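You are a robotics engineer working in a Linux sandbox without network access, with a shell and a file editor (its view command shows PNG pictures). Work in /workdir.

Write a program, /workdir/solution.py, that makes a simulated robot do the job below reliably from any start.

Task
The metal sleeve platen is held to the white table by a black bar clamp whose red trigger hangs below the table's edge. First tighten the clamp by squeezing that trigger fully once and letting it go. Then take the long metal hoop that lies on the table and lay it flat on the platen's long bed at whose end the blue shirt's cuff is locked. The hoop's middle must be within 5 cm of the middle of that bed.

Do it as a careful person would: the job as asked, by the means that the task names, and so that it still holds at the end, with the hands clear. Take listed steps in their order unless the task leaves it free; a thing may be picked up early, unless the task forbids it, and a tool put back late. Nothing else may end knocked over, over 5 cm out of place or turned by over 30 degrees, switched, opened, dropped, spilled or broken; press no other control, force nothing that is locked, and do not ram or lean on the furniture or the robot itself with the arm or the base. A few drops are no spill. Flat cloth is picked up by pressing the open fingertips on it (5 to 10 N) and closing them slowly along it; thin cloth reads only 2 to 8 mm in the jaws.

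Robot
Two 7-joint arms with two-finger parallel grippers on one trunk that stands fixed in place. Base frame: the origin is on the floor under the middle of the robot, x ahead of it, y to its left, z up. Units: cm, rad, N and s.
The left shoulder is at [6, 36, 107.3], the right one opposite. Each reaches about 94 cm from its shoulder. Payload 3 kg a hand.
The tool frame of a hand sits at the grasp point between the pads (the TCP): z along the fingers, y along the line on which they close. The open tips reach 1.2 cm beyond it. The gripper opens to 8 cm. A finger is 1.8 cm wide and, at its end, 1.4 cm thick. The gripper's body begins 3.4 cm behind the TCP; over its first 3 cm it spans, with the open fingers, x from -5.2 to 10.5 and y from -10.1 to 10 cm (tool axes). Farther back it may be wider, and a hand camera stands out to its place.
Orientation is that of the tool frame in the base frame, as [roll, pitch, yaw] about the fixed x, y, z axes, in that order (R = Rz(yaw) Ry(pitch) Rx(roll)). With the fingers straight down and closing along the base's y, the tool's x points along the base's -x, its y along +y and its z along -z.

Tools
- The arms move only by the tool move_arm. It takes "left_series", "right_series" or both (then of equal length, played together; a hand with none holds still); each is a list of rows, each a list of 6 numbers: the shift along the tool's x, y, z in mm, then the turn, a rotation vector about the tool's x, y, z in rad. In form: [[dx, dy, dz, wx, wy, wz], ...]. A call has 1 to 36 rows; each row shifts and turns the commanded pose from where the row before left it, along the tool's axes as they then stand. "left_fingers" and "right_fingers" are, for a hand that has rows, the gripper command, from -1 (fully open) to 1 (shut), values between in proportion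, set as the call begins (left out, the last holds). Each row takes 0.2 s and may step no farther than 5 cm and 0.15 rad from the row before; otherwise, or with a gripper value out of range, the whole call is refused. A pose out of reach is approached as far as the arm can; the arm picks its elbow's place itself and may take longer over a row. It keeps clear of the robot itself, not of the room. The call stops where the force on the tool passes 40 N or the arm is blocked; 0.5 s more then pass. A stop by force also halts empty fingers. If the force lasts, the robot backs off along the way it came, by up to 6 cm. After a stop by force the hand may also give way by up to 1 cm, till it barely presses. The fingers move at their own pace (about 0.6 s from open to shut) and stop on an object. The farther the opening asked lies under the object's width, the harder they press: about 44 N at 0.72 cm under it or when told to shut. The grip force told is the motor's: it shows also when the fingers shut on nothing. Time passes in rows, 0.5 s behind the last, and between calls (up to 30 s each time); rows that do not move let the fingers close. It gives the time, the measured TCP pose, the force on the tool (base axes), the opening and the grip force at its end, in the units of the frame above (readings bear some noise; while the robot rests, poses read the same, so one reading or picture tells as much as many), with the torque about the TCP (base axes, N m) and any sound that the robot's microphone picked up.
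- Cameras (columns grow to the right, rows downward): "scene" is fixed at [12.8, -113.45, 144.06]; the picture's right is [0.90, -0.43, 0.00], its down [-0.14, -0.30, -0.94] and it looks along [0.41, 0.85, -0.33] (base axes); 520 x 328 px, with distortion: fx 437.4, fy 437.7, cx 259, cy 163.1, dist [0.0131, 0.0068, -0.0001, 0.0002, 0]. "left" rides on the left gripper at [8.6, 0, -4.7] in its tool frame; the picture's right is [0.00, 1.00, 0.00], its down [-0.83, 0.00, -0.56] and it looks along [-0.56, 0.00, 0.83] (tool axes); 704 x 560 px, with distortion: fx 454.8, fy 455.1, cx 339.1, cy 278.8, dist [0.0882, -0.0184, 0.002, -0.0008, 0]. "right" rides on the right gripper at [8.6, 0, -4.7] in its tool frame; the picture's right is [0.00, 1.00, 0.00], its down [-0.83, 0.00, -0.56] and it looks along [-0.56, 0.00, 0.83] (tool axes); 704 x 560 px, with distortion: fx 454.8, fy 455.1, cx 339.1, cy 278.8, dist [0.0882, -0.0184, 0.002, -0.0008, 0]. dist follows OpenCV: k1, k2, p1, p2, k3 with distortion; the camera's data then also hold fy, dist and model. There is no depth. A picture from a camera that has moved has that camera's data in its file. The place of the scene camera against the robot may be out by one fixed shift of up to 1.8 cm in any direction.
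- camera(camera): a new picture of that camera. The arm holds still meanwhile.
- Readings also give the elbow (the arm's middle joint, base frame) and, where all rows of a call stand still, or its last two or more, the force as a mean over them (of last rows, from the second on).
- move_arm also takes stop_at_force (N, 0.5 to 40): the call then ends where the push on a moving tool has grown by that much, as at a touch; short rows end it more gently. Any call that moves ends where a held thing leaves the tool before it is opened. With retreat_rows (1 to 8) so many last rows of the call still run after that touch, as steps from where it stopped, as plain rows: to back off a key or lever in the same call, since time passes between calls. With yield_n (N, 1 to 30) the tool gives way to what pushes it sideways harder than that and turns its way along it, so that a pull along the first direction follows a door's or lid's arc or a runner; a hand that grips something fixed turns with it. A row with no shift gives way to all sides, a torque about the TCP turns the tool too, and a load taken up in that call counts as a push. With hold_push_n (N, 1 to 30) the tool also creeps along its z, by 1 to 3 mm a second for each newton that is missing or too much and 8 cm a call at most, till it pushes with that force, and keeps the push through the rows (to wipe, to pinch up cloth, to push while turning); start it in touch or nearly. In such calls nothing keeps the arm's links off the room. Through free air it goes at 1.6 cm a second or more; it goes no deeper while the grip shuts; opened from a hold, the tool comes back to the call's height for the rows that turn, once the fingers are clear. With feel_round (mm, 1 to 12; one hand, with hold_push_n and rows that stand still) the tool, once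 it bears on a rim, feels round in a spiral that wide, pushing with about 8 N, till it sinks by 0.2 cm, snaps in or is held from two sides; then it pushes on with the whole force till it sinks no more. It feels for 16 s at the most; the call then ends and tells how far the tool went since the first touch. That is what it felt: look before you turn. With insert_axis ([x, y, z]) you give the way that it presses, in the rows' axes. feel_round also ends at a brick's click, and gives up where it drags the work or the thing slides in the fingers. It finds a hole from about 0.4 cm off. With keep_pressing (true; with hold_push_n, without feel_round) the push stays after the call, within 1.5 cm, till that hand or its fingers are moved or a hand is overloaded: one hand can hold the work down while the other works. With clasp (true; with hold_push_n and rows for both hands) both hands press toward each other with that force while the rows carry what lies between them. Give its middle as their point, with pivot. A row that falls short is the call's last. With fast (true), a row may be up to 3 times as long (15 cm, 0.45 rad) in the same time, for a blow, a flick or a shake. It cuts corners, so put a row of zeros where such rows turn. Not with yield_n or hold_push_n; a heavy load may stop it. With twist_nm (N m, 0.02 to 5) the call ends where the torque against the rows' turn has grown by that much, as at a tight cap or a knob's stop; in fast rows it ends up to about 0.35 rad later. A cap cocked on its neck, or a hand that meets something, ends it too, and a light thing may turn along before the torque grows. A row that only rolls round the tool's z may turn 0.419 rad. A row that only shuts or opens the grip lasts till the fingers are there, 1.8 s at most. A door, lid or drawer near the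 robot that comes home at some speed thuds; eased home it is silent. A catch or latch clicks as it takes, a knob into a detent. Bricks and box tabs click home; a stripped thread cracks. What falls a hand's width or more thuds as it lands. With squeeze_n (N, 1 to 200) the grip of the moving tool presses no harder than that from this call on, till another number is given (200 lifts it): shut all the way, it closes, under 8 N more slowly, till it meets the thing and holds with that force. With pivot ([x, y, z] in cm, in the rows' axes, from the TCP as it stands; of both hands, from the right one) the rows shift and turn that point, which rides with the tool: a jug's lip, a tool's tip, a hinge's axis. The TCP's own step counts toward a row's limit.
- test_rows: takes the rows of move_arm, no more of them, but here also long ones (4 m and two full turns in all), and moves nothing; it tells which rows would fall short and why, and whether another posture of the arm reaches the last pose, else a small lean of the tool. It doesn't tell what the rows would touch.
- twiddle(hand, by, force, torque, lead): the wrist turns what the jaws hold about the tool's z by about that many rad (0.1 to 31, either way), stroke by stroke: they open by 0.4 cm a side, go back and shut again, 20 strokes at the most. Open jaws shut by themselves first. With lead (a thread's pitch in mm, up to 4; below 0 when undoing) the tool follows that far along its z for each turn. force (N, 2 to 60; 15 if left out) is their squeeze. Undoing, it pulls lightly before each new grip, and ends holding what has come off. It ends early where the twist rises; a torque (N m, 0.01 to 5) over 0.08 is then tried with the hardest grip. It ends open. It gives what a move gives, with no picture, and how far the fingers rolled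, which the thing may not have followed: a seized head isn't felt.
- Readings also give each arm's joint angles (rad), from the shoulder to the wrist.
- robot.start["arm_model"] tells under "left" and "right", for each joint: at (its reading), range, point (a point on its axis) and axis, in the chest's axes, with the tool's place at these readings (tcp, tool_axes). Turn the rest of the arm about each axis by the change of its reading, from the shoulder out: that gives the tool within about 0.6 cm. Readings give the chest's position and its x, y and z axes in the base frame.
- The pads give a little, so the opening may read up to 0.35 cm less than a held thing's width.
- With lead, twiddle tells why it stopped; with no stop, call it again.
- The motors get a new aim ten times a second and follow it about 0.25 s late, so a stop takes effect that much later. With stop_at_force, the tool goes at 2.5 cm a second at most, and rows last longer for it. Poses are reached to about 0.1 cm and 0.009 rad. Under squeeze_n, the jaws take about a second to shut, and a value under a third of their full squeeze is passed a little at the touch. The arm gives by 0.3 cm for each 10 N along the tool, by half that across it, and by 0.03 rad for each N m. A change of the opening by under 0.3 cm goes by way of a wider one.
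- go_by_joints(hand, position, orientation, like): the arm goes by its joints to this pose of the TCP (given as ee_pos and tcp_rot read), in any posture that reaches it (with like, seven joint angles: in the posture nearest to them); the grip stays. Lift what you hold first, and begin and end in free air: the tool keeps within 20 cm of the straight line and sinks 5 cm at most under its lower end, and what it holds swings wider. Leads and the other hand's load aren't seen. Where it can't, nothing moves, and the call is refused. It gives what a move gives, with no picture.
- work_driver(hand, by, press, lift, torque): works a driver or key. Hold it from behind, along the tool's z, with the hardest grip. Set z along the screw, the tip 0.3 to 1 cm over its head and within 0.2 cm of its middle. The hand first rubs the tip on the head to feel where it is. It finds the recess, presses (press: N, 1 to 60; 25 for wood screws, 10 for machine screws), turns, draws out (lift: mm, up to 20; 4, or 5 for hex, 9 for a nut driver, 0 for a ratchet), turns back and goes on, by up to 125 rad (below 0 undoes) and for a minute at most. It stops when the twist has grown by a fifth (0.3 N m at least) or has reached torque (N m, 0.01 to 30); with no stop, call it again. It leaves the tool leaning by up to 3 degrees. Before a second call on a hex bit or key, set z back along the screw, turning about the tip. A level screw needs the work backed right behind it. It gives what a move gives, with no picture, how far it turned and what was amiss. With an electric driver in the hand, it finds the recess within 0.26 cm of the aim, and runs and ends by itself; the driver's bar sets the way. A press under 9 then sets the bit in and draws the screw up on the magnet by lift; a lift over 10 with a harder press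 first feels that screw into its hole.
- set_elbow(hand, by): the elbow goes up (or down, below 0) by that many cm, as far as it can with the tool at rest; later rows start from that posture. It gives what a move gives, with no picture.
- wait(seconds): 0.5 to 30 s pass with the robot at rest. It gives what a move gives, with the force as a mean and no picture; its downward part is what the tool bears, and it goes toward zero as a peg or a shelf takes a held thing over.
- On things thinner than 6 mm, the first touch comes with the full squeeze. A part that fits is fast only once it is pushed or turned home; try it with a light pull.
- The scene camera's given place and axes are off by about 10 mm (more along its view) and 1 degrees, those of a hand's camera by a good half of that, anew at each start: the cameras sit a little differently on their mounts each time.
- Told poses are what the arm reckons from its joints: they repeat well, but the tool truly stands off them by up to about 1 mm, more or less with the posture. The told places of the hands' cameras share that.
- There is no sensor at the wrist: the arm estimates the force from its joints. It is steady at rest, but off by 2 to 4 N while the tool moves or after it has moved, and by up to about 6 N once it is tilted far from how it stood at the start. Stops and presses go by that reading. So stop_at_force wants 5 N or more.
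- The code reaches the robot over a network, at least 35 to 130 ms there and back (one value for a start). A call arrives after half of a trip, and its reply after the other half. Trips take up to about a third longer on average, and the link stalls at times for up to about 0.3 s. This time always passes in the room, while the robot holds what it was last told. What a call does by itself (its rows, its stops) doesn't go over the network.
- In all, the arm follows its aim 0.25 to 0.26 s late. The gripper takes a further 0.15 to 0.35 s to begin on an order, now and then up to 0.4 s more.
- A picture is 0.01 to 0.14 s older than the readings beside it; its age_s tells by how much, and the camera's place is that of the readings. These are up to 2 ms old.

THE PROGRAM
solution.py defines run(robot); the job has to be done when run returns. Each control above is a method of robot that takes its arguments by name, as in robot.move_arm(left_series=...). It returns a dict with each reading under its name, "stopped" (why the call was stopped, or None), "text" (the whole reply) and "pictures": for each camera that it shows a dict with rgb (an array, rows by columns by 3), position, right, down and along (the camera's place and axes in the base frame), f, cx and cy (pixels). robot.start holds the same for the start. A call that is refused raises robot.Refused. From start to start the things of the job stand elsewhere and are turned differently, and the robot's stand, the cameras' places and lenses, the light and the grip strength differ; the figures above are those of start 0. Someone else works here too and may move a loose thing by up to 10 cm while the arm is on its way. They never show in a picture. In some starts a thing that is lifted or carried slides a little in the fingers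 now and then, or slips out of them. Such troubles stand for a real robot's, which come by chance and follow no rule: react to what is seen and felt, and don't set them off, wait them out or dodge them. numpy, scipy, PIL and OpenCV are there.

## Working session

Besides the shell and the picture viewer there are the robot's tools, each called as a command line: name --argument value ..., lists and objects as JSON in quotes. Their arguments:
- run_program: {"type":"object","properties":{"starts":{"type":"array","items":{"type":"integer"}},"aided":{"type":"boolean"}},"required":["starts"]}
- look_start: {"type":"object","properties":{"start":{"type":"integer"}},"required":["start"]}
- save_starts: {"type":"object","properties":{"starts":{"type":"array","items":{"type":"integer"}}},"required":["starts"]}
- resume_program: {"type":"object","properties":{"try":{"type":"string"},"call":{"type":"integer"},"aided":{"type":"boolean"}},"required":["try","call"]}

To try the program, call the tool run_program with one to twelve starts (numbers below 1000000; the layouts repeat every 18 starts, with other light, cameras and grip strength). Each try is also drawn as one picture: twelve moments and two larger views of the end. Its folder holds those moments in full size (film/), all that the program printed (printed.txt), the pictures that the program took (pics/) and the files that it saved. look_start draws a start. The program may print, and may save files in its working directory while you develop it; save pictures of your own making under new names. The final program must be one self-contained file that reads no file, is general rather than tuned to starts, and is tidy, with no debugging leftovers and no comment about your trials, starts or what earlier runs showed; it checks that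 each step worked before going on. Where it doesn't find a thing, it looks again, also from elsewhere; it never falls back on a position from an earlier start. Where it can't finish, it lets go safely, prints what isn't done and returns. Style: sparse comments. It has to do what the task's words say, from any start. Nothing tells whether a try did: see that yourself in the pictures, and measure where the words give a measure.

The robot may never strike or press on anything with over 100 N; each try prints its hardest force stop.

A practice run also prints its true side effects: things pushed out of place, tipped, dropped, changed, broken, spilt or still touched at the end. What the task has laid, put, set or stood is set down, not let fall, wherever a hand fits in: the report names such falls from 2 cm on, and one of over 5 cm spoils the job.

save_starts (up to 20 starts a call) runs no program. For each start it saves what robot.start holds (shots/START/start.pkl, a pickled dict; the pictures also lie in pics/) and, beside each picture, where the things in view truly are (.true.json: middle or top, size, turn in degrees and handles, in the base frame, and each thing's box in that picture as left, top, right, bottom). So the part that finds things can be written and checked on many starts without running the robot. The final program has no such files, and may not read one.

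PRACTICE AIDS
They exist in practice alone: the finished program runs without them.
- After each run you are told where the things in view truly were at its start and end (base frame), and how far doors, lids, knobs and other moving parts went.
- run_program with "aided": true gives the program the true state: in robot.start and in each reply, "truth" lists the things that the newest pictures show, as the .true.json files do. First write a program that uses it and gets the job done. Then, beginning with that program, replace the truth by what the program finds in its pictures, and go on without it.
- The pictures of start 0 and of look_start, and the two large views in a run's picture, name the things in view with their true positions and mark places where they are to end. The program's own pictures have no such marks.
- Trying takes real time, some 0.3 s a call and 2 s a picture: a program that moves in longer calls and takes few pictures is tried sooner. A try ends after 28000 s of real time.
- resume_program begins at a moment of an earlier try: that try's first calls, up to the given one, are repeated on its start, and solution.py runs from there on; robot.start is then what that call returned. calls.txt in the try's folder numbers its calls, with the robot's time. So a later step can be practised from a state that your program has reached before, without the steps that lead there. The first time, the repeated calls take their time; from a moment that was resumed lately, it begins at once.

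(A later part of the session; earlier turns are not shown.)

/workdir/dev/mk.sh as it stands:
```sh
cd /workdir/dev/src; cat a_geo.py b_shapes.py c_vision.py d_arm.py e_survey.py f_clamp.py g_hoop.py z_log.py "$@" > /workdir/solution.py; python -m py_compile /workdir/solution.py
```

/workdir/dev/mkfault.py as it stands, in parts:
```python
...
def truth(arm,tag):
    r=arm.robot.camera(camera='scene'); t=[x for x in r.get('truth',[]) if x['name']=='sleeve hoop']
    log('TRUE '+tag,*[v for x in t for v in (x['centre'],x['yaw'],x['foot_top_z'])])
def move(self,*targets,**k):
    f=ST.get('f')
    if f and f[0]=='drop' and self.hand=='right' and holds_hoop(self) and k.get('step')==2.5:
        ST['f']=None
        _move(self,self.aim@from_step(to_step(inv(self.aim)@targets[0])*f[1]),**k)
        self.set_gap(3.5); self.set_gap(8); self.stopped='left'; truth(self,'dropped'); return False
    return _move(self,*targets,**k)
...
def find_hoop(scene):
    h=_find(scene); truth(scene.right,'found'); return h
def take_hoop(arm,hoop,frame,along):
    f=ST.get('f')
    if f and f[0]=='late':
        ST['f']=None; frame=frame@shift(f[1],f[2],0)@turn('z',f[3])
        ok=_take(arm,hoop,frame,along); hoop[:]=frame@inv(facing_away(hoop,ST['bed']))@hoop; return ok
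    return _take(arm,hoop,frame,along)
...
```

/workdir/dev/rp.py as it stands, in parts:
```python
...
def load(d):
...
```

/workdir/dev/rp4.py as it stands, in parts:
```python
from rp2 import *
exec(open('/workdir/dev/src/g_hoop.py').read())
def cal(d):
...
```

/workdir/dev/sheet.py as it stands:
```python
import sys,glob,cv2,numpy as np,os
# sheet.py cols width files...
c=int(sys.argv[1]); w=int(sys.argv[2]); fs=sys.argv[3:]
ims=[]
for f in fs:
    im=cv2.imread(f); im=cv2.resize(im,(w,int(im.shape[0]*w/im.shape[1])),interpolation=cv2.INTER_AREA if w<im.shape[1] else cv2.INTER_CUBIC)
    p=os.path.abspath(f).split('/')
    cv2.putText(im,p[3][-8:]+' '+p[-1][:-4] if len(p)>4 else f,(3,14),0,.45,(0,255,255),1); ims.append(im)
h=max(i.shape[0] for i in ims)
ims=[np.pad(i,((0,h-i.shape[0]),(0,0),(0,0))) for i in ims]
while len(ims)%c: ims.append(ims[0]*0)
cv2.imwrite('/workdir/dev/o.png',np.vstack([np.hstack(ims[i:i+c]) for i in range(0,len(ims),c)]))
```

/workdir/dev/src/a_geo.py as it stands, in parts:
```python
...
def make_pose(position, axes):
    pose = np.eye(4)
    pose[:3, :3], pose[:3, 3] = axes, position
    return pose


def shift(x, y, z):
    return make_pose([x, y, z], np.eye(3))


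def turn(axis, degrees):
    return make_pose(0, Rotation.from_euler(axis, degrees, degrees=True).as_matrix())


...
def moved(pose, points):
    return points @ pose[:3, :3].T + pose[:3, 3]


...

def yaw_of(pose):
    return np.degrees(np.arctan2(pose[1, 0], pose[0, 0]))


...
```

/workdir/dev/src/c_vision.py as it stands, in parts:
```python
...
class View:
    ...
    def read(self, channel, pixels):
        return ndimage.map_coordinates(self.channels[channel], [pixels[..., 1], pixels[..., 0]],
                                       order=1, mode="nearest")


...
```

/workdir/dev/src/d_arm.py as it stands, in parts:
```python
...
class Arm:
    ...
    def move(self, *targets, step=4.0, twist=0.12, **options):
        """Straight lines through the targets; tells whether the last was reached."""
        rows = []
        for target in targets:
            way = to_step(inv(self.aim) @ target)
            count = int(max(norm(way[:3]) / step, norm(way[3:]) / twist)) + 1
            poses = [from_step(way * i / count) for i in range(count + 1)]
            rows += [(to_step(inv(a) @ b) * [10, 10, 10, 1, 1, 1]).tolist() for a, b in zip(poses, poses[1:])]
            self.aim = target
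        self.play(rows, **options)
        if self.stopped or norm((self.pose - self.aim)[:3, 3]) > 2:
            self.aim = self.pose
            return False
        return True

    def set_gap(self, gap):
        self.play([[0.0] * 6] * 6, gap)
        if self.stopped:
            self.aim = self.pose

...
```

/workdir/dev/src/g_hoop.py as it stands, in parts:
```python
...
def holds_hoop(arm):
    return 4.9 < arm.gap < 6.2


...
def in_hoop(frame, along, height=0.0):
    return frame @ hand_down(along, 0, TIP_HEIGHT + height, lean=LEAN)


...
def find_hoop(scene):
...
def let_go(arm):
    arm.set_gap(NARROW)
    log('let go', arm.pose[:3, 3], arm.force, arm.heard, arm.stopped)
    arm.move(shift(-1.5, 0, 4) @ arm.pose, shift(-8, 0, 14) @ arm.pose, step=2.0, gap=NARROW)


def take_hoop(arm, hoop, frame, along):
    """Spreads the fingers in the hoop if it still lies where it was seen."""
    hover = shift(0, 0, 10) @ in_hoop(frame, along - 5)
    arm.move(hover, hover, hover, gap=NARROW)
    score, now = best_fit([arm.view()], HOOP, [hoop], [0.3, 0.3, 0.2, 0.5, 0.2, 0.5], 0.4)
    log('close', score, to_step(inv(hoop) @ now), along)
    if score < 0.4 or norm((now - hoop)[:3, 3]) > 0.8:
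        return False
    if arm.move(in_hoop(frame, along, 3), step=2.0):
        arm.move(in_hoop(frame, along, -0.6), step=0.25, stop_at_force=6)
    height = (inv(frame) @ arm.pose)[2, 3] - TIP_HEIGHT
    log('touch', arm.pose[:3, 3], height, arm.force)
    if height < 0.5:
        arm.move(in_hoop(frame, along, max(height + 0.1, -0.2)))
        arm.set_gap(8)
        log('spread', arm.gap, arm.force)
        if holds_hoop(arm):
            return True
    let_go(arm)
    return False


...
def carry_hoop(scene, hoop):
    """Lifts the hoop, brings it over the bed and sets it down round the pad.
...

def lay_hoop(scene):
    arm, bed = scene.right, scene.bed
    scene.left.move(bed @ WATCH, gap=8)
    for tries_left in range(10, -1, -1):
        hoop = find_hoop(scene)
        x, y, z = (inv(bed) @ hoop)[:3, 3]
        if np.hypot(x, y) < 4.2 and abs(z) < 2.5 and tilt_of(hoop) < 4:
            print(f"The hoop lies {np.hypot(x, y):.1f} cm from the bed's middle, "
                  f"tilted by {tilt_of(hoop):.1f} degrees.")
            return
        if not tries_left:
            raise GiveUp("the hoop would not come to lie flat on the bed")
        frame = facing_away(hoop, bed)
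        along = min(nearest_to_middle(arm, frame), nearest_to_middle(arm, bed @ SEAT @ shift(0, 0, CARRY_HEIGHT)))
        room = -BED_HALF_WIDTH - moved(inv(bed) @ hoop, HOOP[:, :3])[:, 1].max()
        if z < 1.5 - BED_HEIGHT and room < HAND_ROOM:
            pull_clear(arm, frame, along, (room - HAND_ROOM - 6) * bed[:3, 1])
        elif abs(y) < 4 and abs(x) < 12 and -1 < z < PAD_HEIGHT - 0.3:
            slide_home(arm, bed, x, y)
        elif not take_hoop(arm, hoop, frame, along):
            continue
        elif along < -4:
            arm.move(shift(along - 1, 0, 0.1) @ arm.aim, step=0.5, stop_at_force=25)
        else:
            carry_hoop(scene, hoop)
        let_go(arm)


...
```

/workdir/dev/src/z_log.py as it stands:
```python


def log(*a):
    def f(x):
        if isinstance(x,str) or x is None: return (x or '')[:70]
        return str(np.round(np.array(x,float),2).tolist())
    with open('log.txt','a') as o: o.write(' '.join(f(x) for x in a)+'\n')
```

```bash
cd /workdir/runs && for s in 107 104 29 109 101; do echo "== $s"; sed -n '/dropped\|^PREP/,$p' 027_start$s/log.txt | grep -v "^locate\|^let go\|^in hand\|^touch" | cut -c1-130 | head -12; done
```

```text
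== 107
TRUE dropped [75.3, -6.9, 90.8] 0.0 [90.0, 91.5]
hoop 0.75 [75.26, -6.96, 90.0] 0.03 0.25
TRUE found [75.3, -6.9, 90.8] 0.0 [90.0, 91.5]
hook [0.05, -0.11, 2.24] [1.0, -2.6, 1.0]
pulled [-0.07, -9.94, 2.52] [-0.1, 1.5, 2.4] 
hoop 0.91 [74.55, -14.94, 89.93] 10.37 0.18
TRUE found [74.5, -14.9, 90.6] 10.0 [90.0, 91.1]
close 0.75 [0.17, 0.02, 0.01, 0.0, -0.0, -0.0] 0.0
spread 5.52 [1.1, -1.5, -0.3]
down [74.28, 9.21, 99.82] 179.98 [0.3, -2.1, -6.7] 5.52 click 
hoop 0.92 [74.66, 9.0, 97.2] -0.51 0.91
TRUE found [74.7, 9.0, 97.8] -1.0 [96.7, 98.9]
== 104
PREPARED
hoop 0.73 [87.99, -15.85, 90.16] -161.96 0.5
TRUE found [88.1, -15.8, 90.6] -162.0 [90.0, 91.1]
hook [0.09, -0.1, 2.19] [0.6, -0.5, 1.5]
pulled [-3.92, -12.75, 2.7] [2.3, 3.6, 5.8] 
hoop 0.81 [88.5, -26.7, 90.13] -165.38 0.49
TRUE found [88.7, -26.7, 90.6] -165.0 [90.0, 91.1]
close 0.72 [-0.07, 0.08, -0.09, -0.01, 0.0, -0.0] 0.0
spread 5.53 [0.2, -1.4, -0.8]
down [78.94, 3.96, 99.82] -179.79 [1.0, -0.3, -6.6] 5.53 click 
hoop 0.8 [79.09, 3.75, 97.68] 179.79 1.57
TRUE found [79.1, 3.9, 98.3] 180.0 [96.8, 99.7]
== 29
== 109
PREPARED
hoop 0.93 [75.65, -45.97, 89.86] -7.96 0.58
TRUE found [75.3, -45.9, 90.6] -8.0 [90.0, 91.1]
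close 0.74 [0.08, 0.05, 0.07, 0.01, 0.0, 0.0] 0.0
spread 5.46 [-1.0, -0.1, -0.7]
down [74.35, 4.33, 99.68] 179.91 [-0.9, -2.0, -7.0] 5.46 click 
hoop 0.86 [74.15, 4.38, 97.44] -0.17 1.51
TRUE found [74.0, 4.3, 98.1] 0.0 [96.7, 99.4]
== 101
PREPARED
hoop 0.84 [98.3, -45.74, 90.41] 28.91 0.22
TRUE found [98.6, -45.9, 90.6] 29.0 [90.0, 91.1]
close 0.66 [0.08, -0.17, -0.23, -0.02, -0.0, -0.0] -10.25
spread 5.47 [-1.1, 0.4, -0.2]
hoop 0.86 [87.27, -45.75, 90.06] 28.67 1.56
TRUE found [87.2, -45.8, 90.6] 28.0 [90.0, 91.1]
close 0.74 [0.1, 0.07, -0.05, 0.0, -0.0, -0.0] 0.0
spread 5.47 [-0.4, -1.4, 1.6]
down [79.37, -0.52, 99.76] -179.79 [0.2, -0.8, -2.9] 5.45 click 
hoop 0.87 [79.89, -0.84, 97.32] -0.18 1.34
TRUE found [79.6, -0.9, 97.9] -1.0 [96.7, 99.0]
```

```bash
cd /workdir/runs && grep -v "  sq" 027_start29/log.txt | cut -c1-200 | head -26; cd ../dev; python sheet.py 3 620 $(ls ../runs/027_start29/pics/*t.png | tail -4 | head -3)
```

```text
platen 0.58 [79.8, 19.2, 96.0]
fit [0.84] [79.4, 19.2, 96.0] [79.4, 19.18, 96.68, 0.0, -0.0, 0.0] [0.76, 0.43, 0.78, 0.78, 0.22, 0.78, 0.65, 0.46, 0.39, 0.61, 0.87, 0.65, 0.93, 0.81, 0.72, 0.79, 0.84, 0.66, 0.83, 0.84]
blue [0.44, 0.0] [79.45, -0.82, 96.68]
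clamp 0.63 [58.42, 19.63, 70.67]
refine [58.5, 19.5, 70.84, 0.0, -0.0, 0.0] 0.62 0.85
refine [58.43, 19.56, 70.79, 0.0, -0.0, 0.01] 0.65 0.85
back 0.63
locate [0.89]
hoop 0.89 [91.02, -41.2, 90.05] 27.97 0.25
TRUE found [90.8, -41.1, 90.6] 28.0 [90.0, 91.1]
close 0.77 [0.05, 0.09, -0.05, -0.01, -0.0, 0.0] 0.0
touch [91.25, -38.96, 92.07] 0.57 [-0.2, -0.3, 0.9]
let go [91.25, -38.95, 92.05] [-0.5, -1.4, 0.3]  
locate [0.9]
hoop 0.9 [91.0, -41.19, 90.04] 28.01 0.26
TRUE found [90.8, -41.1, 90.6] 28.0 [90.0, 91.1]
close 0.84 [0.02, 0.13, -0.08, -0.01, -0.0, -0.0] 0.0
touch [90.43, -41.59, 91.95] 0.46 [-0.5, 0.1, -0.3]
spread 8.01 [-1.4, 0.8, -1.0]
let go [90.4, -41.57, 93.15] [-1.7, 0.4, -1.3]  
locate [0.9]
hoop 0.9 [91.03, -41.19, 90.03] 28.0 0.27
TRUE found [90.8, -41.1, 90.6] 28.0 [90.0, 91.1]
close 0.85 [-0.01, 0.14, -0.1, -0.01, -0.0, -0.0] 0.0
touch [90.5, -41.56, 91.9] 0.42 [-1.2, 0.6, -0.1]
spread 7.98 [-1.1, 0.8, -1.2]
```

View /workdir/dev/o.png

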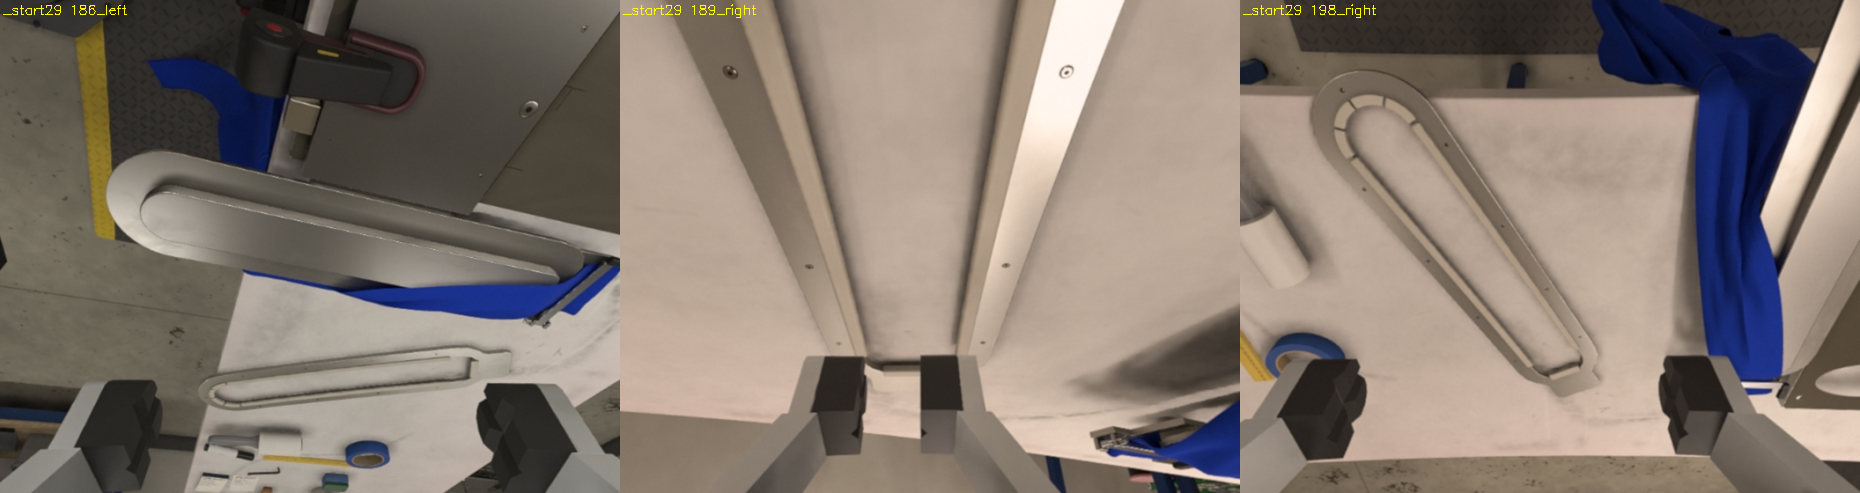

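```bash
cd /workdir/dev && sed -n 48,75p ../runs/027_start29/calls.txt | tr '\n' ';'; cat kin.py; python - <<'E'
import pickle,numpy as np
for s in (29,101,100,106):
    st=pickle.load(open(f'/workdir/shots/{s}/start.pkl','rb')); print(s,st['chest position'],st['chest axes'][0],st['arm_model']['right']['point'][:2])
print(st['arm_model']['right'])
E
```

```text
48 71.7 s go_by_joints;49 74.8 s go_by_joints;50 78.3 s go_by_joints;51 80.2 s move_arm;52 81.4 s move_arm;53 81.5 s camera;54 81.7 s camera;55 82.2 s camera;56 85.2 s move_arm;57 85.3 s camera;58 87.0 s move_arm;59 90.6 s move_arm;60 92.4 s move_arm;61 94.8 s move_arm;62 97.7 s move_arm;63 97.8 s camera;64 97.9 s camera;65 98.4 s camera;66 101.4 s move_arm;67 101.5 s camera;68 103.2 s move_arm;69 106.8 s move_arm;70 107.6 s move_arm;71 110.3 s move_arm;72 112.7 s move_arm;73 115.3 s move_arm;74 118.1 s move_arm;75 118.2 s camera;from u import *
from scipy.spatial.transform import Rotation as Rot
from scipy.optimize import least_squares
D0,_=load_start(0)
CH=np.array([0,0,107.3])
def rv(v): return cv2.Rodrigues(np.asarray(v,float))[0]
class Arm:
    def __init__(s,h):
        m=D0['arm_model'][h]; s.h=h
        s.at=np.array(m['at']); s.rng=np.array(m['range']); s.pt=np.array(m['point'])+CH; s.ax=np.array(m['axis']); s.tcp=np.array(m['tcp'])+CH; s.R=np.array(m['tool_axes']).T
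    def fk(s,q):
        R=np.eye(3); t=np.zeros(3); pts=[];axs=[]
        for i in range(7):
            pts.append(R@s.pt[i]+t); axs.append(R@s.ax[i])
            Ri=rv(s.ax[i]*(q[i]-s.at[i])); t=R@(s.pt[i]-Ri@s.pt[i])+t; R=R@Ri
        return R@s.tcp+t,R@s.R,np.array(pts),np.array(axs)
    def ik(s,p,R,q):
        q=q.copy()
        for it in range(80):
            P,Q,pts,axs=s.fk(q)
            e=np.r_[(p-P)/30,cv2.Rodrigues(R@Q.T)[0].ravel()]
            if np.abs(e).max()<1e-3: return q
            J=np.vstack([np.cross(axs,P-pts).T/30,axs.T])
            dq=J.T@np.linalg.solve(J@J.T+1e-3*np.eye(6),e)
            dq*=min(1,.4/np.abs(dq).max())
            q=np.clip(q+dq,s.rng[:,0],s.rng[:,1])
        return None
    def sols(s,p,R,n=60):
        g=np.random.default_rng(0); o=[]
        for i in range(n):
            q=s.ik(np.array(p,float),R,g.uniform(s.rng[:,0],s.rng[:,1]) if i else s.at)
            if q is not None: o.append(q)
        return o
    def margin(s,q): return np.minimum(q-s.rng[:,0],s.rng[:,1]-q).min()
def frame(z,x=None,y=None):
    z=np.array(z,float); z/=np.linalg.norm(z)
    if x is not None:
        y=np.cross(z,x)
    y=np.array(y,float); y=y-z*(y@z); y/=np.linalg.norm(y)
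    return np.c_[np.cross(y,z),y,z]
def boxd(P,lo,hi): return np.linalg.norm(np.maximum(0,np.maximum(np.array(lo)-P,P-np.array(hi))),axis=-1)
def chain(a,q):
    P,R,pts,_=a.fk(q)
    k=[pts[0],pts[2],pts[3],pts[4],pts[6]-10.7*R[:,2],pts[6]]
    return np.vstack([np.linspace(k[i],k[i+1],10) for i in range(len(k)-1)])
def clear(a,q,piv):
    C=chain(a,q)-[piv[0],piv[1],0]
    beds=min(boxd(C,[-11,11,93],[55,28,98]).min(),boxd(C,[-11,-29,93],[55,-12,98]).min(),boxd(C,[5,-200,85],[80,200,90]).min())
    C=chain(a,q)[25:]
    own=min(boxd(C,[-20,-55,68],[20,55,74]).min(),boxd(C,[0,30,74],[12,42,107]).min())
    return beds,own
def side(yaw,slope=19.5,roll=0):
    s=np.radians(slope); n=np.array([-np.sin(s),0,np.cos(s)]); u=np.array([np.cos(s),0,np.sin(s)])
    z=u*np.cos(np.radians(yaw))+np.array([0,1,0])*np.sin(np.radians(yaw))
    return Rot.from_rotvec(u*np.radians(-roll)).as_matrix()@frame(z,y=n)
def chain(a,q):
    P,R,pts,ax=a.fk(q)
    f=pts[4]+ax[4]*((pts[3]-pts[4])@ax[4])
    f2=pts[4]+(f-pts[4])*.75
    k=[pts[0],pts[2],pts[3],f2,pts[4],pts[6]-10.7*R[:,2],pts[6]]
    return np.vstack([np.linspace(k[i],k[i+1],12) for i in range(len(k)-1)])
def clear(a,q,piv):
    C0=chain(a,q); C=C0-[piv[0],piv[1],0]
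    o=[]
    for y in (19.6,-20.4):
        d=np.hypot(np.minimum(C[:,0]+3.1,0),C[:,1]-y)-8
        o.append(np.hypot(np.maximum(d,0),C[:,2]-96).min())
    return min(o),boxd(C0[30:],[-20,-52,68],[17,52,74]).min()
29 [-0.0, 0.0, 107.3] [1.0, 0.0, 0.0] [[6.0, -36.0, 0.0], [6.0, -36.0, 0.0]]
101 [-0.0, -0.01, 107.3] [1.0, 0.0, 0.0] [[6.0, -36.0, 0.0], [6.0, -36.0, 0.0]]
100 [0.0, -0.01, 107.29] [1.0, 0.0, 0.0] [[6.0, -36.0, 0.0], [6.0, -36.0, 0.0]]
106 [0.0, -0.0, 107.3] [1.0, 0.0, 0.0] [[6.0, -36.0, 0.0], [6.0, -36.0, 0.0]]
{'at': [0.22567, -0.09268, 0.09215, 1.77291, 0.00855, 1.45875, 0.3173], 'range': [[-2.86234, 2.86234], [-1.72788, 1.72788], [-2.86234, 2.86234], [0.10472, 3.03687], [-2.86234, 2.86234], [-0.57596, 3.12414], [-3.64774, 2.07694]], 'point': [[6.0, -36.0, 0.0], [6.0, -36.0, 0.0], [3.15, -36.65, 31.46], [10.95, -34.08, 32.22], [48.06, -21.86, 36.21], [48.06, -21.86, 36.21], [56.45, -19.11, 25.53]], 'axis': [[0.0, 0.0, 1.0], [-0.2238, 0.9746, 0.0], [-0.0902, -0.0207, 0.9957], [-0.3121, 0.95, -0.0085], [0.9446, 0.3094, -0.1097], [-0.3113, 0.9503, 0.0], [0.002, 0.0007, -1.0]], 'slides': [False, False, False, False, False, False, False], 'tcp': [56.47, -19.1, 15.53], 'tool_axes': [[-1.0, 0.0008, -0.002], [0.0008, 1.0, 0.0007], [0.002, 0.0007, -1.0]]}
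```

```bash
cd /workdir/dev && cat > src/t1.py <<'E'

def run(robot):
    sh=np.array([6,-36,107.3])
    def show(r,tag):
        pose=make_pose(r['right_ee_pos'],Rotation.from_euler('xyz',r['right_tcp_rot']).as_matrix())
        x,y,z=moved(inv(pose),sh)
        print(tag,r['right_ee_pos'],r['right_tcp_rot'],r['right_joint angles'],r['right_force'],round(71.9-np.hypot(z+20.7,np.hypot(x,y)-8.8),2),r['stopped']); return pose
    print(robot.start['text'][:60],'...',robot.start['text'][-420:])
    p=show(robot.start,'start')
    def row(d): return (10*p[:3,:3].T@d).tolist()+[0,0,0]
    print(robot.test_rows(right_series=[row([0,0,-.5])]*2)['text'])
    print(robot.test_rows(right_series=[row([.5,0,0])]*4)['text'])
    r=robot.move_arm(right_series=[row([0,0,1])]+[[0]*6]); show(r,'up')
    r=robot.move_arm(right_series=[row([.3,0,0])]*4); show(r,'fw'); print(r['text'][-300:])
    r=robot.set_elbow(hand='right',by=-4); show(r,'el')
E
sh mk.sh t1.py
```

```text
(no output)
```

resume_program --try "027_start29" --call 69

```text
start 29: the program ran to its end; ended at 111 s after 5 calls; force stops 0; side effects: none; picture: runs/028_start29/film.png
truly, at the start (base frame, cm): clamp trigger middle [53.7, 19.6, 69.1], turned to -0.0 degrees (shut 0.0, open 24.0); sleeve hoop middle [90.8, -41.1, 90.6], turned 28.0 degrees; first sleeve bed top [79.3, -0.8, 96.8], turned 0.0 degrees; bar clamp middle [67.2, 19.6, 79.1], turned 0.0 degrees; sleeve platen middle [82.3, 19.1, 94.1], turned 0.0 degrees; clamp release button middle [59.3, 17.4, 80.6], slid to -0.0 (shut 0.0, open 0.6); clamp jaw middle [60.9, 19.6, 77.4], slid to 0.05 (shut 0.0, open -10.5)
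truly, at the end (base frame, cm): clamp trigger middle [53.7, 19.6, 69.1], turned to -0.0 degrees (shut 0.0, open 24.0); sleeve hoop middle [90.8, -41.1, 90.6], turned 28.0 degrees; first sleeve bed top [79.3, -0.8, 96.8], turned 0.0 degrees; lint roller middle [78.0, -70.0, 92.6], turned 8.0 degrees; bar clamp middle [67.2, 19.6, 79.1], turned 0.0 degrees; sleeve platen middle [82.3, 19.1, 94.1], turned 0.0 degrees; first cuff lock middle [109.1, -0.2, 95.9], turned to 0.7 degrees (shut 0.0, open 100.0)
truly, parts that move: clamp trigger turns from 0 (shut) to 24 (open) degrees: -0 at the start, -0 to 24 on the way, -0 at the end; clamp release button slides from 0 (shut) to 6 (open) mm: -0 at the start, -0 to -0 on the way, -0 at the end; clamp jaw slides from 0 (shut) to -105 (open) mm: 0.5 at the start, 0.5 to 0.7 on the way, 0.7 at the end; first cuff lock turns from 0 (shut) to 100 (open) degrees: 0.7 at the start, 0.7 to 0.7 on the way, 0.7 at the end
t: 106.8
left_ee_pos: [64.41, 21.07, 129.68]
left_tcp_rot: [ ... tcp_rot: [-3.14, 0.316, -2.658]
right_force: [-0.5, 0.1, -0.3]
right_wrist_torque: [0.01, -0.33, -0.1]
right_finger_gap: 1.53
right_grip_force: 0.0
right_joint angles: [-0.169, 1.086, 0.154, 0.841, 0.049, 0.955, -0.621]
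right_elbow: [37.49, -40.09, 114.79]
right joints allow a turn about the tool's z of: [2.793, -3.142]
chest position: [-0.0, 0.0, 107.3]
chest axes: [[1.0, 0.0, 0.0], [0.0, 1.0, 0.0], [0.0, 0.0, 1.0]]
start [90.41, -41.59, 91.97] [-3.14, 0.316, -2.658] [-0.169, 1.086, 0.154, 0.841, 0.049, 0.955, -0.621] [-0.5, 0.1, -0.3] 1.21 None
every row is in reach
right hand would fall short: row 4 (row 4: the arm is stretched; short by 0.5 cm and 0.0 rad; no clear posture reaches the last pose from here; it does with the tool turned by [-0.14, -0.489, -0.122] rad about the base axes)
up [90.4, -41.57, 92.94] [-3.14, 0.318, -2.658] [-0.169, 1.073, 0.154, 0.838, 0.049, 0.97, -0.62] [0.1, 0.4, -0.4] 1.21 None
fw [91.62, -41.61, 92.89] [3.142, 0.316, -2.658] [-0.141, 1.264, 0.154, 0.489, 0.033, 1.129, -0.607] [-0.8, -0.2, 0.0] -0.04 None
p_force: 0.1
right_joint angles: [-0.141, 1.264, 0.154, 0.489, 0.033, 1.129, -0.607]
right_elbow: [38.41, -39.42, 109.1]
right joints allow a turn about the tool's z of: [2.793, -2.967]
chest position: [0.01, -0.01, 107.3]
chest axes: [[1.0, 0.0, -0.0001], [0.0, 1.0, 0.0001], [0.0001, -0.0001, 1.0]]
el [91.61, -41.58, 92.93] [3.142, 0.316, -2.658] [-0.14, 1.279, 0.15, 0.461, 0.033, 1.141, -0.607] [-1.5, 0.8, -0.9] -0.03 None
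```

```bash
cd /workdir/dev && cat > src/t1.py <<'E'

def run(robot):
    base=set(l.split(':')[0] for l in robot.start['text'].split('\n'))
    def show(r,tag):
        print(tag,r['right_ee_pos'],r['stopped'],[l for l in r['text'].split('\n') if l.split(':')[0] not in base],set(r)-set(robot.start))
    p=Rotation.from_euler('xyz',robot.start['right_tcp_rot']).as_matrix()
    def row(d): return (10*p.T@d).tolist()+[0,0,0]
    show(robot.move_arm(right_series=[row([0,0,2])]+[[0]*6]*2),'up')
    for d in 1.6,2.0,2.8:
        show(robot.move_arm(right_series=[row([d/6,0,0])]*6),d)
        show(robot.move_arm(right_series=[row([-d/6,0,0])]*6),'back')
    for i in range(2):
        show(robot.move_arm(right_series=[row([-2.8,0,2.8])]*3),'fast')
        show(robot.wait(seconds=1),'settled')
E
sh mk.sh t1.py
```

```text
(no output)
```

resume_program --try "027_start29" --call 69

```text
start 29: the program ran to its end; ended at 125 s after 11 calls; force stops 0; side effects: none; picture: runs/029_start29/film.png
truly, at the start (base frame, cm): clamp trigger middle [53.7, 19.6, 69.1], turned to -0.0 degrees (shut 0.0, open 24.0); sleeve hoop middle [90.8, -41.1, 90.6], turned 28.0 degrees; first sleeve bed top [79.3, -0.8, 96.8], turned 0.0 degrees; bar clamp middle [67.2, 19.6, 79.1], turned 0.0 degrees; sleeve platen middle [82.3, 19.1, 94.1], turned 0.0 degrees; clamp release button middle [59.3, 17.4, 80.6], slid to -0.0 (shut 0.0, open 0.6); clamp jaw middle [60.9, 19.6, 77.4], slid to 0.05 (shut 0.0, open -10.5)
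truly, at the end (base frame, cm): clamp trigger middle [53.7, 19.6, 69.1], turned to -0.0 degrees (shut 0.0, open 24.0); sleeve hoop middle [90.8, -41.1, 90.6], turned 28.0 degrees; first sleeve bed top [79.3, -0.8, 96.8], turned 0.0 degrees; bar clamp middle [67.2, 19.6, 79.1], turned 0.0 degrees; lint roller middle [78.0, -70.0, 92.6], turned 8.0 degrees; sleeve platen middle [82.3, 19.1, 94.1], turned 0.0 degrees
truly, parts that move: clamp trigger turns from 0 (shut) to 24 (open) degrees: -0 at the start, -0 to -0 on the way, -0 at the end; clamp release button slides from 0 (shut) to 6 (open) mm: -0 at the start, -0 to -0 on the way, -0 at the end; clamp jaw slides from 0 (shut) to -105 (open) mm: 0.5 at the start, 0.5 to 0.5 on the way, 0.5 at the end; first cuff lock turns from 0 (shut) to 100 (open) degrees: 0.7 at the start, 0.7 to 0.7 on the way, 0.7 at the end
up [90.43, -41.58, 94.03] None ['left_mean force: [-0.27, -1.25, -0.11]', 'right_mean force: [-0.64, -0.1, -1.14]'] {'right_mean force', 'left_mean force'}
1.6 [91.6, -41.55, 94.0] None [] set()
back [90.02, -41.59, 94.02] None [] set()
2.0 [91.6, -41.57, 93.94] None ['right hand out of reach, approached as far as the arm can: row 6 (row 6: the arm is stretched; short by 0.4 cm and 0.0 rad)'] {'right hand out of reach, approached as far as the arm can'}
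back [89.57, -41.55, 93.93] None [] set()
2.8 [91.57, -41.49, 94.01] None ['right hand out of reach, approached as far as the arm can: row 5 (row 5: the arm is stretched; short by 0.3 cm and 0.0 rad)'] {'right hand out of reach, approached as far as the arm can'}
back [88.79, -41.57, 93.94] None [] set()
fast [80.43, -41.47, 102.33] None [] set()
settled [80.43, -41.47, 102.34] None ['left_mean force: [-0.45, -4.18, 1.22]', 'right_mean force: [-0.32, 0.64, 0.65]'] {'right_mean force', 'left_mean force'}
fast [72.01, -41.53, 110.73] None [] set()
settled [72.03, -41.51, 110.62] None ['left_mean force: [0.86, -1.48, 1.1]', 'right_mean force: [0.21, 0.27, -0.54]'] {'right_mean force', 'left_mean force'}
```

```bash
cd /workdir/dev && python - <<'E'
def sub(f,a,b):
    s=open('src/'+f).read(); assert s.count(a)==1,(f,a); open('src/'+f,'w').write(s.replace(a,b))
sub('d_arm.py','''        if self.stopped or norm((self.pose - self.aim)[:3, 3]) > 2:
            self.aim = self.pose
            return False
        return True
''','''        miss = norm((self.pose - self.aim)[:3, 3])
        give = 0.3 + 0.05 * norm(self.force) + 0.3 * max(norm(self.torque) - 0.5, 0)
        if miss > 0.6 * give and not self.stopped: log('MISS', self.hand, miss, give, self.pose[:3, 3])
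        if self.stopped or miss > give:
            self.aim = self.pose
        return not self.stopped and miss < 2
''')
sub('g_hoop.py','''def take_hoop(arm, hoop, frame, along):
    """Spreads the fingers in the hoop if it still lies where it was seen."""
''','''def hover_over(arm, hoop, frame, along):
    """Tells whether the hoop still lies where it was seen."""
''')
sub('g_hoop.py','''    if score < 0.4 or norm((now - hoop)[:3, 3]) > 0.8:
        return False
''','''    return score > 0.4 and distance(now, hoop) < 0.8


def take_hoop(arm, frame, along):
''')
sub('g_hoop.py','in_hoop(frame, along, -0.6)','in_hoop(frame, along, -0.9)')
sub('g_hoop.py','''max(height + 0.1, -0.2)))
        arm.set_gap(8)
        log('spread', arm.gap, arm.force)
        if holds_hoop(arm):
            return True
    let_go(arm)
    return False
''','''max(height + 0.1, -0.35)))
        arm.set_gap(8)
        log('spread', arm.gap, arm.force)
    return holds_hoop(arm)
''')
sub('g_hoop.py','''    for tries_left in range(10, -1, -1):
        hoop = find_hoop(scene)
''','''    hoop = np.eye(4)
    for tries_left in range(12, -1, -1):
        seen_before, hoop = hoop, find_hoop(scene)
''')
sub('g_hoop.py','''        elif not take_hoop(arm, hoop, frame, along):
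            continue
        elif along < -4:
            arm.move(shift(along - 1, 0, 0.1) @ arm.aim, step=0.5, stop_at_force=25)
        else:
            carry_hoop(scene, hoop)
''','''        elif not hover_over(arm, hoop, frame, along) and distance(hoop, seen_before) > 0.5:
            continue
        elif take_hoop(arm, frame, along):
            if along < -4:
                arm.move(shift(along - 1, 0, 0.1) @ arm.aim, step=0.5, stop_at_force=25)
            else:
                carry_hoop(scene, hoop)
''')
sub('a_geo.py','''def yaw_of(''','''def distance(pose, other):
    return norm(pose[:3, 3] - other[:3, 3])


def yaw_of(''')
sub('d_arm.py','norm((self.pose - self.aim)[:3, 3])','distance(self.pose, self.aim)')
s=open('src/c_vision.py').read()
import re
s=re.sub(r'\bdistance\b(?! to)','offset',s); open('src/c_vision.py','w').write(s)
s=open('mkfault.py').read()
a=s.index('def take_hoop'); b=s.index('def lay_hoop')
s=s[:a]+'''_hover=hover_over
def hover_over(*a):
    r=_hover(*a); return ST.pop('blind',False) or r
'''+s[b:]
s=s.replace("truth(scene.right,'found'); return h","""truth(scene.right,'found'); f=ST.get('f')
    if f and f[0] in('late','early'): ST['f']=None; ST['blind']=f[0]=='late'; h=shift(f[1],f[2],0)@h@turn('z',f[3])
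    return h""").replace('_take(arm,hoop,','_take(arm,')
open('mkfault.py','w').write(s)
E
grep -n "offset" src/c_vision.py | head -12; python mkfault.py "{29:('late',0,1.5,10),111:('early',-4,7,0),102:('late',-2,-9,0),34:('late',-10,0,0)}"
```

```text
98:    offset = steps[best[1]] + 0.25 * (a - c)[best] / np.minimum((a - 2 * b + c)[best], -1e-6)
99:    offset[merit[best] == 0] = np.nan
103:    return offset, np.c_[on_body, np.cross(points, on_body)], -np.c_[pull, np.cross(local, pull)]
113:            offset, by_body, by_mount = match_edges(view, seen, span)
114:            found = np.isfinite(offset)
116:            weighted = jacobian.T / (offset[found] ** 2 + (4 * span) ** 2) / 2
118:            vector += weighted @ offset[found]
125:    offset = np.concatenate([match_edges(view, body, pixels / 10)[0] for view in views])
126:    return (abs(offset) < pixels).sum() / (len(offset) + 10)
```

run_program --starts '[29,111,102,34]' --aided true

```text
start 29: the program ran to its end; ended at 158 s after 90 calls; force stops 0; side effects: none; picture: runs/030_start29/film.png
truly, at the start (base frame, cm): clamp trigger middle [53.7, 19.6, 69.1], turned to -0.0 degrees (shut 0.0, open 24.0); sleeve hoop middle [90.8, -41.1, 90.6], turned 28.0 degrees; first sleeve bed top [79.3, -0.8, 96.8], turned 0.0 degrees; bar clamp middle [67.2, 19.6, 79.1], turned 0.0 degrees; sleeve platen middle [82.3, 19.1, 94.1], turned 0.0 degrees; clamp release button middle [59.3, 17.4, 80.6], slid to -0.0 (shut 0.0, open 0.6); clamp jaw middle [60.9, 19.6, 77.4], slid to 0.05 (shut 0.0, open -10.5)
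truly, at the end (base frame, cm): clamp trigger middle [53.7, 19.6, 69.1], turned to -0.0 degrees (shut 0.0, open 24.0); sleeve hoop middle [79.3, -1.0, 98.0], turned 0.0 degrees; first sleeve bed top [79.3, -0.8, 96.8], turned 0.0 degrees; bar clamp middle [67.2, 19.6, 79.1], turned 0.0 degrees; sleeve platen middle [82.3, 19.1, 94.1], turned 0.0 degrees
truly, parts that move: clamp trigger turns from 0 (shut) to 24 (open) degrees: -0 at the start, -0 to 24 on the way, -0 at the end; clamp release button slides from 0 (shut) to 6 (open) mm: -0 at the start, -0 to -0 on the way, -0 at the end; clamp jaw slides from 0 (shut) to -105 (open) mm: 0.5 at the start, 0.5 to 0.7 on the way, 0.7 at the end; first cuff lock turns from 0 (shut) to 100 (open) degrees: 0.7 at the start, 0.7 to 0.7 on the way, 0.7 at the end
('late', 0, 1.5, 10)
The trigger was squeezed to its stop and has sprung back.
The hoop lies 0.2 cm from the bed's middle, tilted by 1.3 degrees.

start 111: the program ran to its end; ended at 119 s after 80 calls; force stops 0; side effects: none; picture: runs/030_start111/film.png
truly, at the start (base frame, cm): clamp trigger middle [53.7, 24.6, 69.1], turned to -0.0 degrees (shut 0.0, open 24.0); sleeve hoop middle [85.5, -30.4, 90.6], turned -12.0 degrees; first sleeve bed top [79.3, 4.2, 96.8], turned 0.0 degrees; bar clamp middle [67.2, 24.6, 79.1], turned 0.0 degrees; sleeve platen middle [82.3, 24.1, 94.1], turned 0.0 degrees; clamp release button middle [59.3, 22.4, 80.6], slid to -0.0 (shut 0.0, open 0.6); clamp jaw middle [60.9, 24.6, 77.4], slid to 0.05 (shut 0.0, open -10.5)
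truly, at the end (base frame, cm): clamp trigger middle [53.7, 24.6, 69.1], turned to -0.0 degrees (shut 0.0, open 24.0); sleeve hoop middle [79.6, 3.9, 97.9], turned 0.0 degrees; first sleeve bed top [79.3, 4.2, 96.8], turned 0.0 degrees; bar clamp middle [67.2, 24.6, 79.1], turned 0.0 degrees; sleeve platen middle [82.3, 24.1, 94.1], turned 0.0 degrees
truly, parts that move: clamp trigger turns from 0 (shut) to 24 (open) degrees: -0 at the start, -0 to 24 on the way, -0 at the end; clamp release button slides from 0 (shut) to 6 (open) mm: -0 at the start, -0 to -0 on the way, -0 at the end; clamp jaw slides from 0 (shut) to -105 (open) mm: 0.5 at the start, 0.5 to 0.7 on the way, 0.7 at the end; first cuff lock turns from 0 (shut) to 100 (open) degrees: 0.7 at the start, 0.7 to 0.7 on the way, 0.7 at the end
('early', -4, 7, 0)
The trigger was squeezed to its stop and has sprung back.
The hoop lies 0.4 cm from the bed's middle, tilted by 1.0 degrees.

start 102: the program ran to its end; ended at 130 s after 84 calls; force stops 0; side effects: none; picture: runs/030_start102/film.png
truly, at the start (base frame, cm): clamp trigger middle [53.7, 29.6, 69.1], turned to -0.0 degrees (shut 0.0, open 24.0); sleeve hoop middle [88.0, -17.6, 90.6], turned -175.0 degrees; first sleeve bed top [79.3, 9.2, 96.8], turned 0.0 degrees; bar clamp middle [67.2, 29.6, 79.1], turned 0.0 degrees; sleeve platen middle [82.3, 29.1, 94.1], turned 0.0 degrees; clamp release button middle [59.3, 27.4, 80.6], slid to -0.0 (shut 0.0, open 0.6); clamp jaw middle [60.9, 29.6, 77.4], slid to 0.05 (shut 0.0, open -10.5)
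truly, at the end (base frame, cm): clamp trigger middle [53.7, 29.6, 69.1], turned to -0.0 degrees (shut 0.0, open 24.0); sleeve hoop middle [79.3, 9.0, 98.2], turned 180.0 degrees; first sleeve bed top [79.3, 9.2, 96.8], turned 0.0 degrees; bar clamp middle [67.2, 29.6, 79.1], turned 0.0 degrees; sleeve platen middle [82.3, 29.1, 94.1], turned 0.0 degrees
truly, parts that move: clamp trigger turns from 0 (shut) to 24 (open) degrees: -0 at the start, -0 to 24 on the way, -0 at the end; clamp release button slides from 0 (shut) to 6 (open) mm: -0 at the start, -0 to -0 on the way, -0 at the end; clamp jaw slides from 0 (shut) to -105 (open) mm: 0.5 at the start, 0.5 to 0.7 on the way, 0.7 at the end; first cuff lock turns from 0 (shut) to 100 (open) degrees: 0.7 at the start, 0.7 to 0.7 on the way, 0.7 at the end
('late', -2, -9, 0)
The trigger was squeezed to its stop and has sprung back.
The hoop lies 0.3 cm from the bed's middle, tilted by 1.9 degrees.

start 34: the program ran to its end; ended at 145 s after 89 calls; force stops 0; side effects: none; picture: runs/030_start34/film.png
truly, at the start (base frame, cm): clamp trigger middle [48.7, 24.6, 69.1], turned to -0.0 degrees (shut 0.0, open 24.0); sleeve hoop middle [92.0, -29.0, 90.6], turned -177.0 degrees; first sleeve bed top [74.3, 4.2, 96.8], turned 0.0 degrees; bar clamp middle [62.2, 24.6, 79.1], turned 0.0 degrees; sleeve platen middle [77.3, 24.1, 94.1], turned 0.0 degrees
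truly, at the end (base frame, cm): clamp trigger middle [48.7, 24.6, 69.1], turned to -0.0 degrees (shut 0.0, open 24.0); sleeve hoop middle [74.3, 4.1, 98.2], turned 179.0 degrees; first sleeve bed top [74.3, 4.2, 96.8], turned 0.0 degrees; bar clamp middle [62.2, 24.6, 79.1], turned 0.0 degrees; sleeve platen middle [77.3, 24.1, 94.1], turned 0.0 degrees
truly, parts that move: clamp trigger turns from 0 (shut) to 24 (open) degrees: -0 at the start, -0 to 24 on the way, -0 at the end; clamp release button slides from 0 (shut) to 6 (open) mm: -0 at the start, -0 to -0 on the way, -0 at the end; clamp jaw slides from 0 (shut) to -105 (open) mm: 0.5 at the start, 0.5 to 0.7 on the way, 0.7 at the end; first cuff lock turns from 0 (shut) to 100 (open) degrees: 0.7 at the start, 0.7 to 0.7 on the way, 0.7 at the end
('late', -10, 0, 0)
The trigger was squeezed to its stop and has sprung back.
The hoop lies 0.1 cm from the bed's middle, tilted by 2.0 degrees.
```

```bash
cd /workdir/runs && for s in 29 111 102 34; do echo "== $s"; grep MISS 030_start$s/log.txt;  sed -n '/^back/,$p' 030_start$s/log.txt | grep -v "^locate\|^let go\|MISS\|^back" | cut -c1-130 | head -14; done
```

```text
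== 29
MISS right 0.39 0.57 [79.2, -0.86, 99.74]
MISS right 0.23 0.36 [55.28, -14.94, 126.52]
hoop 0.92 [90.97, -41.2, 90.06] 27.96 0.23
TRUE found [90.8, -41.1, 90.6] 28.0 [90.0, 91.1]
close 0.14 [-0.0, 0.05, 0.05, 0.0, 0.0, 0.0] -0.5
touch [90.52, -40.13, 91.45] -0.06 [-1.2, -0.2, 0.4]
spread 5.59 [-0.8, -2.7, -1.0]
in hand 0.77 0.55 [-2.67, 0.02, -0.11, -0.15, -4.15, -0.08] 5.59 [0.2, 0.0, -9.0]
hoop 0.89 [90.32, -40.38, 90.06] 29.28 0.17
TRUE found [90.2, -40.3, 90.6] 29.0 [90.0, 91.1]
close 0.82 [0.07, 0.08, -0.15, -0.01, -0.0, -0.0] 0.0
touch [90.34, -40.54, 91.45] -0.06 [0.2, 1.3, -0.1]
spread 5.43 [0.0, -0.3, -0.4]
in hand 0.87 0.86 [0.33, 0.0, 0.05, 0.1, -0.02, 0.0] 5.43 [-0.3, -0.5, -8.7]
in hand 0.82 0.81 [0.24, 0.17, 0.03, 0.11, 0.2, 0.22] 5.43 [1.4, -1.0, -8.6]
down [79.2, -0.86, 99.74] -179.97 [0.3, 0.9, -5.4] 5.43 click 
== 111
MISS right 0.29 0.37 [55.27, -10.15, 126.77]
hoop 0.92 [85.44, -30.46, 89.87] -12.28 0.09
TRUE found [85.5, -30.4, 90.6] -12.0 [90.0, 91.1]
close 0.01 [-0.02, 0.0, -0.03, 0.0, 0.0, -0.0] 0.0
hoop 0.9 [85.41, -30.48, 89.86] -12.3 0.1
TRUE found [85.5, -30.4, 90.6] -12.0 [90.0, 91.1]
close 0.75 [0.21, 0.07, 0.13, 0.0, 0.0, 0.0] 0.0
touch [85.36, -30.36, 91.45] 0.14 [1.2, -0.5, 0.3]
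spread 5.47 [1.9, 1.3, -0.5]
in hand 0.82 0.82 [0.23, 0.03, 0.1, -0.32, 0.09, -0.02] 5.47 [-0.5, -0.3, -7.9]
in hand 0.81 0.81 [0.09, 0.08, 0.13, -0.08, 0.22, -0.01] 5.47 [0.1, -0.8, -8.9]
down [79.19, 3.94, 99.99] 179.91 [0.5, -1.3, -7.8] 5.47 click 
hoop 0.91 [79.57, 3.87, 97.18] -0.12 1.02
TRUE found [79.6, 3.9, 97.9] 0.0 [96.7, 99.0]
== 102
hoop 0.85 [87.9, -17.57, 89.94] -174.58 0.19
TRUE found [88.0, -17.6, 90.6] -175.0 [90.0, 91.1]
close 0.13 [0.06, 0.05, -0.08, -0.0, -0.0, -0.0] -2.5
touch [83.42, -26.76, 92.15] 0.76 [0.6, -0.8, 1.4]
hoop 0.84 [87.89, -17.61, 89.91] -174.58 0.2
TRUE found [88.0, -17.6, 90.6] -175.0 [90.0, 91.1]
close 0.77 [0.1, -0.03, -0.01, -0.0, -0.0, -0.0] -2.5
touch [85.36, -17.85, 91.37] 0.01 [0.4, 0.1, 0.2]
spread 5.48 [0.6, 1.3, 1.4]
in hand 0.88 0.87 [-0.33, 0.0, 0.09, 0.1, -0.09, -0.05] 5.48 [-0.3, -0.1, -7.9]
in hand 0.84 0.84 [-0.08, -0.1, -0.0, 0.19, -0.29, 0.08] 5.48 [0.9, -0.9, -6.5]
down [76.7, 9.11, 99.68] -179.97 [0.3, 0.4, -7.0] 5.48  
hoop 0.82 [79.5, 8.99, 97.58] 179.73 1.87
TRUE found [79.3, 9.0, 98.2] 180.0 [96.8, 99.7]
== 34
MISS right 0.38 0.59 [74.1, 4.27, 99.75]
hoop 0.85 [92.06, -29.04, 89.96] -177.25 0.09
TRUE found [92.0, -29.0, 90.6] -177.0 [90.0, 91.1]
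close 0.24 [0.08, 0.14, -0.16, -0.01, -0.0, -0.0] 0.0
touch [82.03, -28.9, 91.46] 0.05 [0.7, 0.5, 1.4]
spread 5.5 [0.3, 0.6, 0.1]
in hand 0.42 0.25 [-9.49, -0.0, -0.03, 0.24, -3.4, -0.03] 5.5 [-0.2, 0.4, -5.7]
hoop 0.87 [91.94, -28.64, 89.98] -177.6 0.07
TRUE found [91.9, -28.6, 90.6] -178.0 [90.0, 91.1]
close 0.75 [0.0, -0.01, -0.06, -0.01, 0.0, -0.0] -0.25
touch [91.54, -28.64, 91.48] 0.05 [-1.1, -0.2, 1.6]
spread 5.5 [-0.2, -0.2, 0.7]
in hand 0.83 0.76 [-0.32, -0.0, 0.02, 0.26, 0.01, -0.02] 5.5 [-0.8, 0.9, -7.3]
in hand 0.84 0.84 [-0.03, -0.07, 0.03, 0.22, 0.37, 0.23] 5.5 [-0.4, 0.3, -7.2]
down [74.1, 4.27, 99.75] 179.91 [0.1, 0.1, -5.7] 5.5 click 
```

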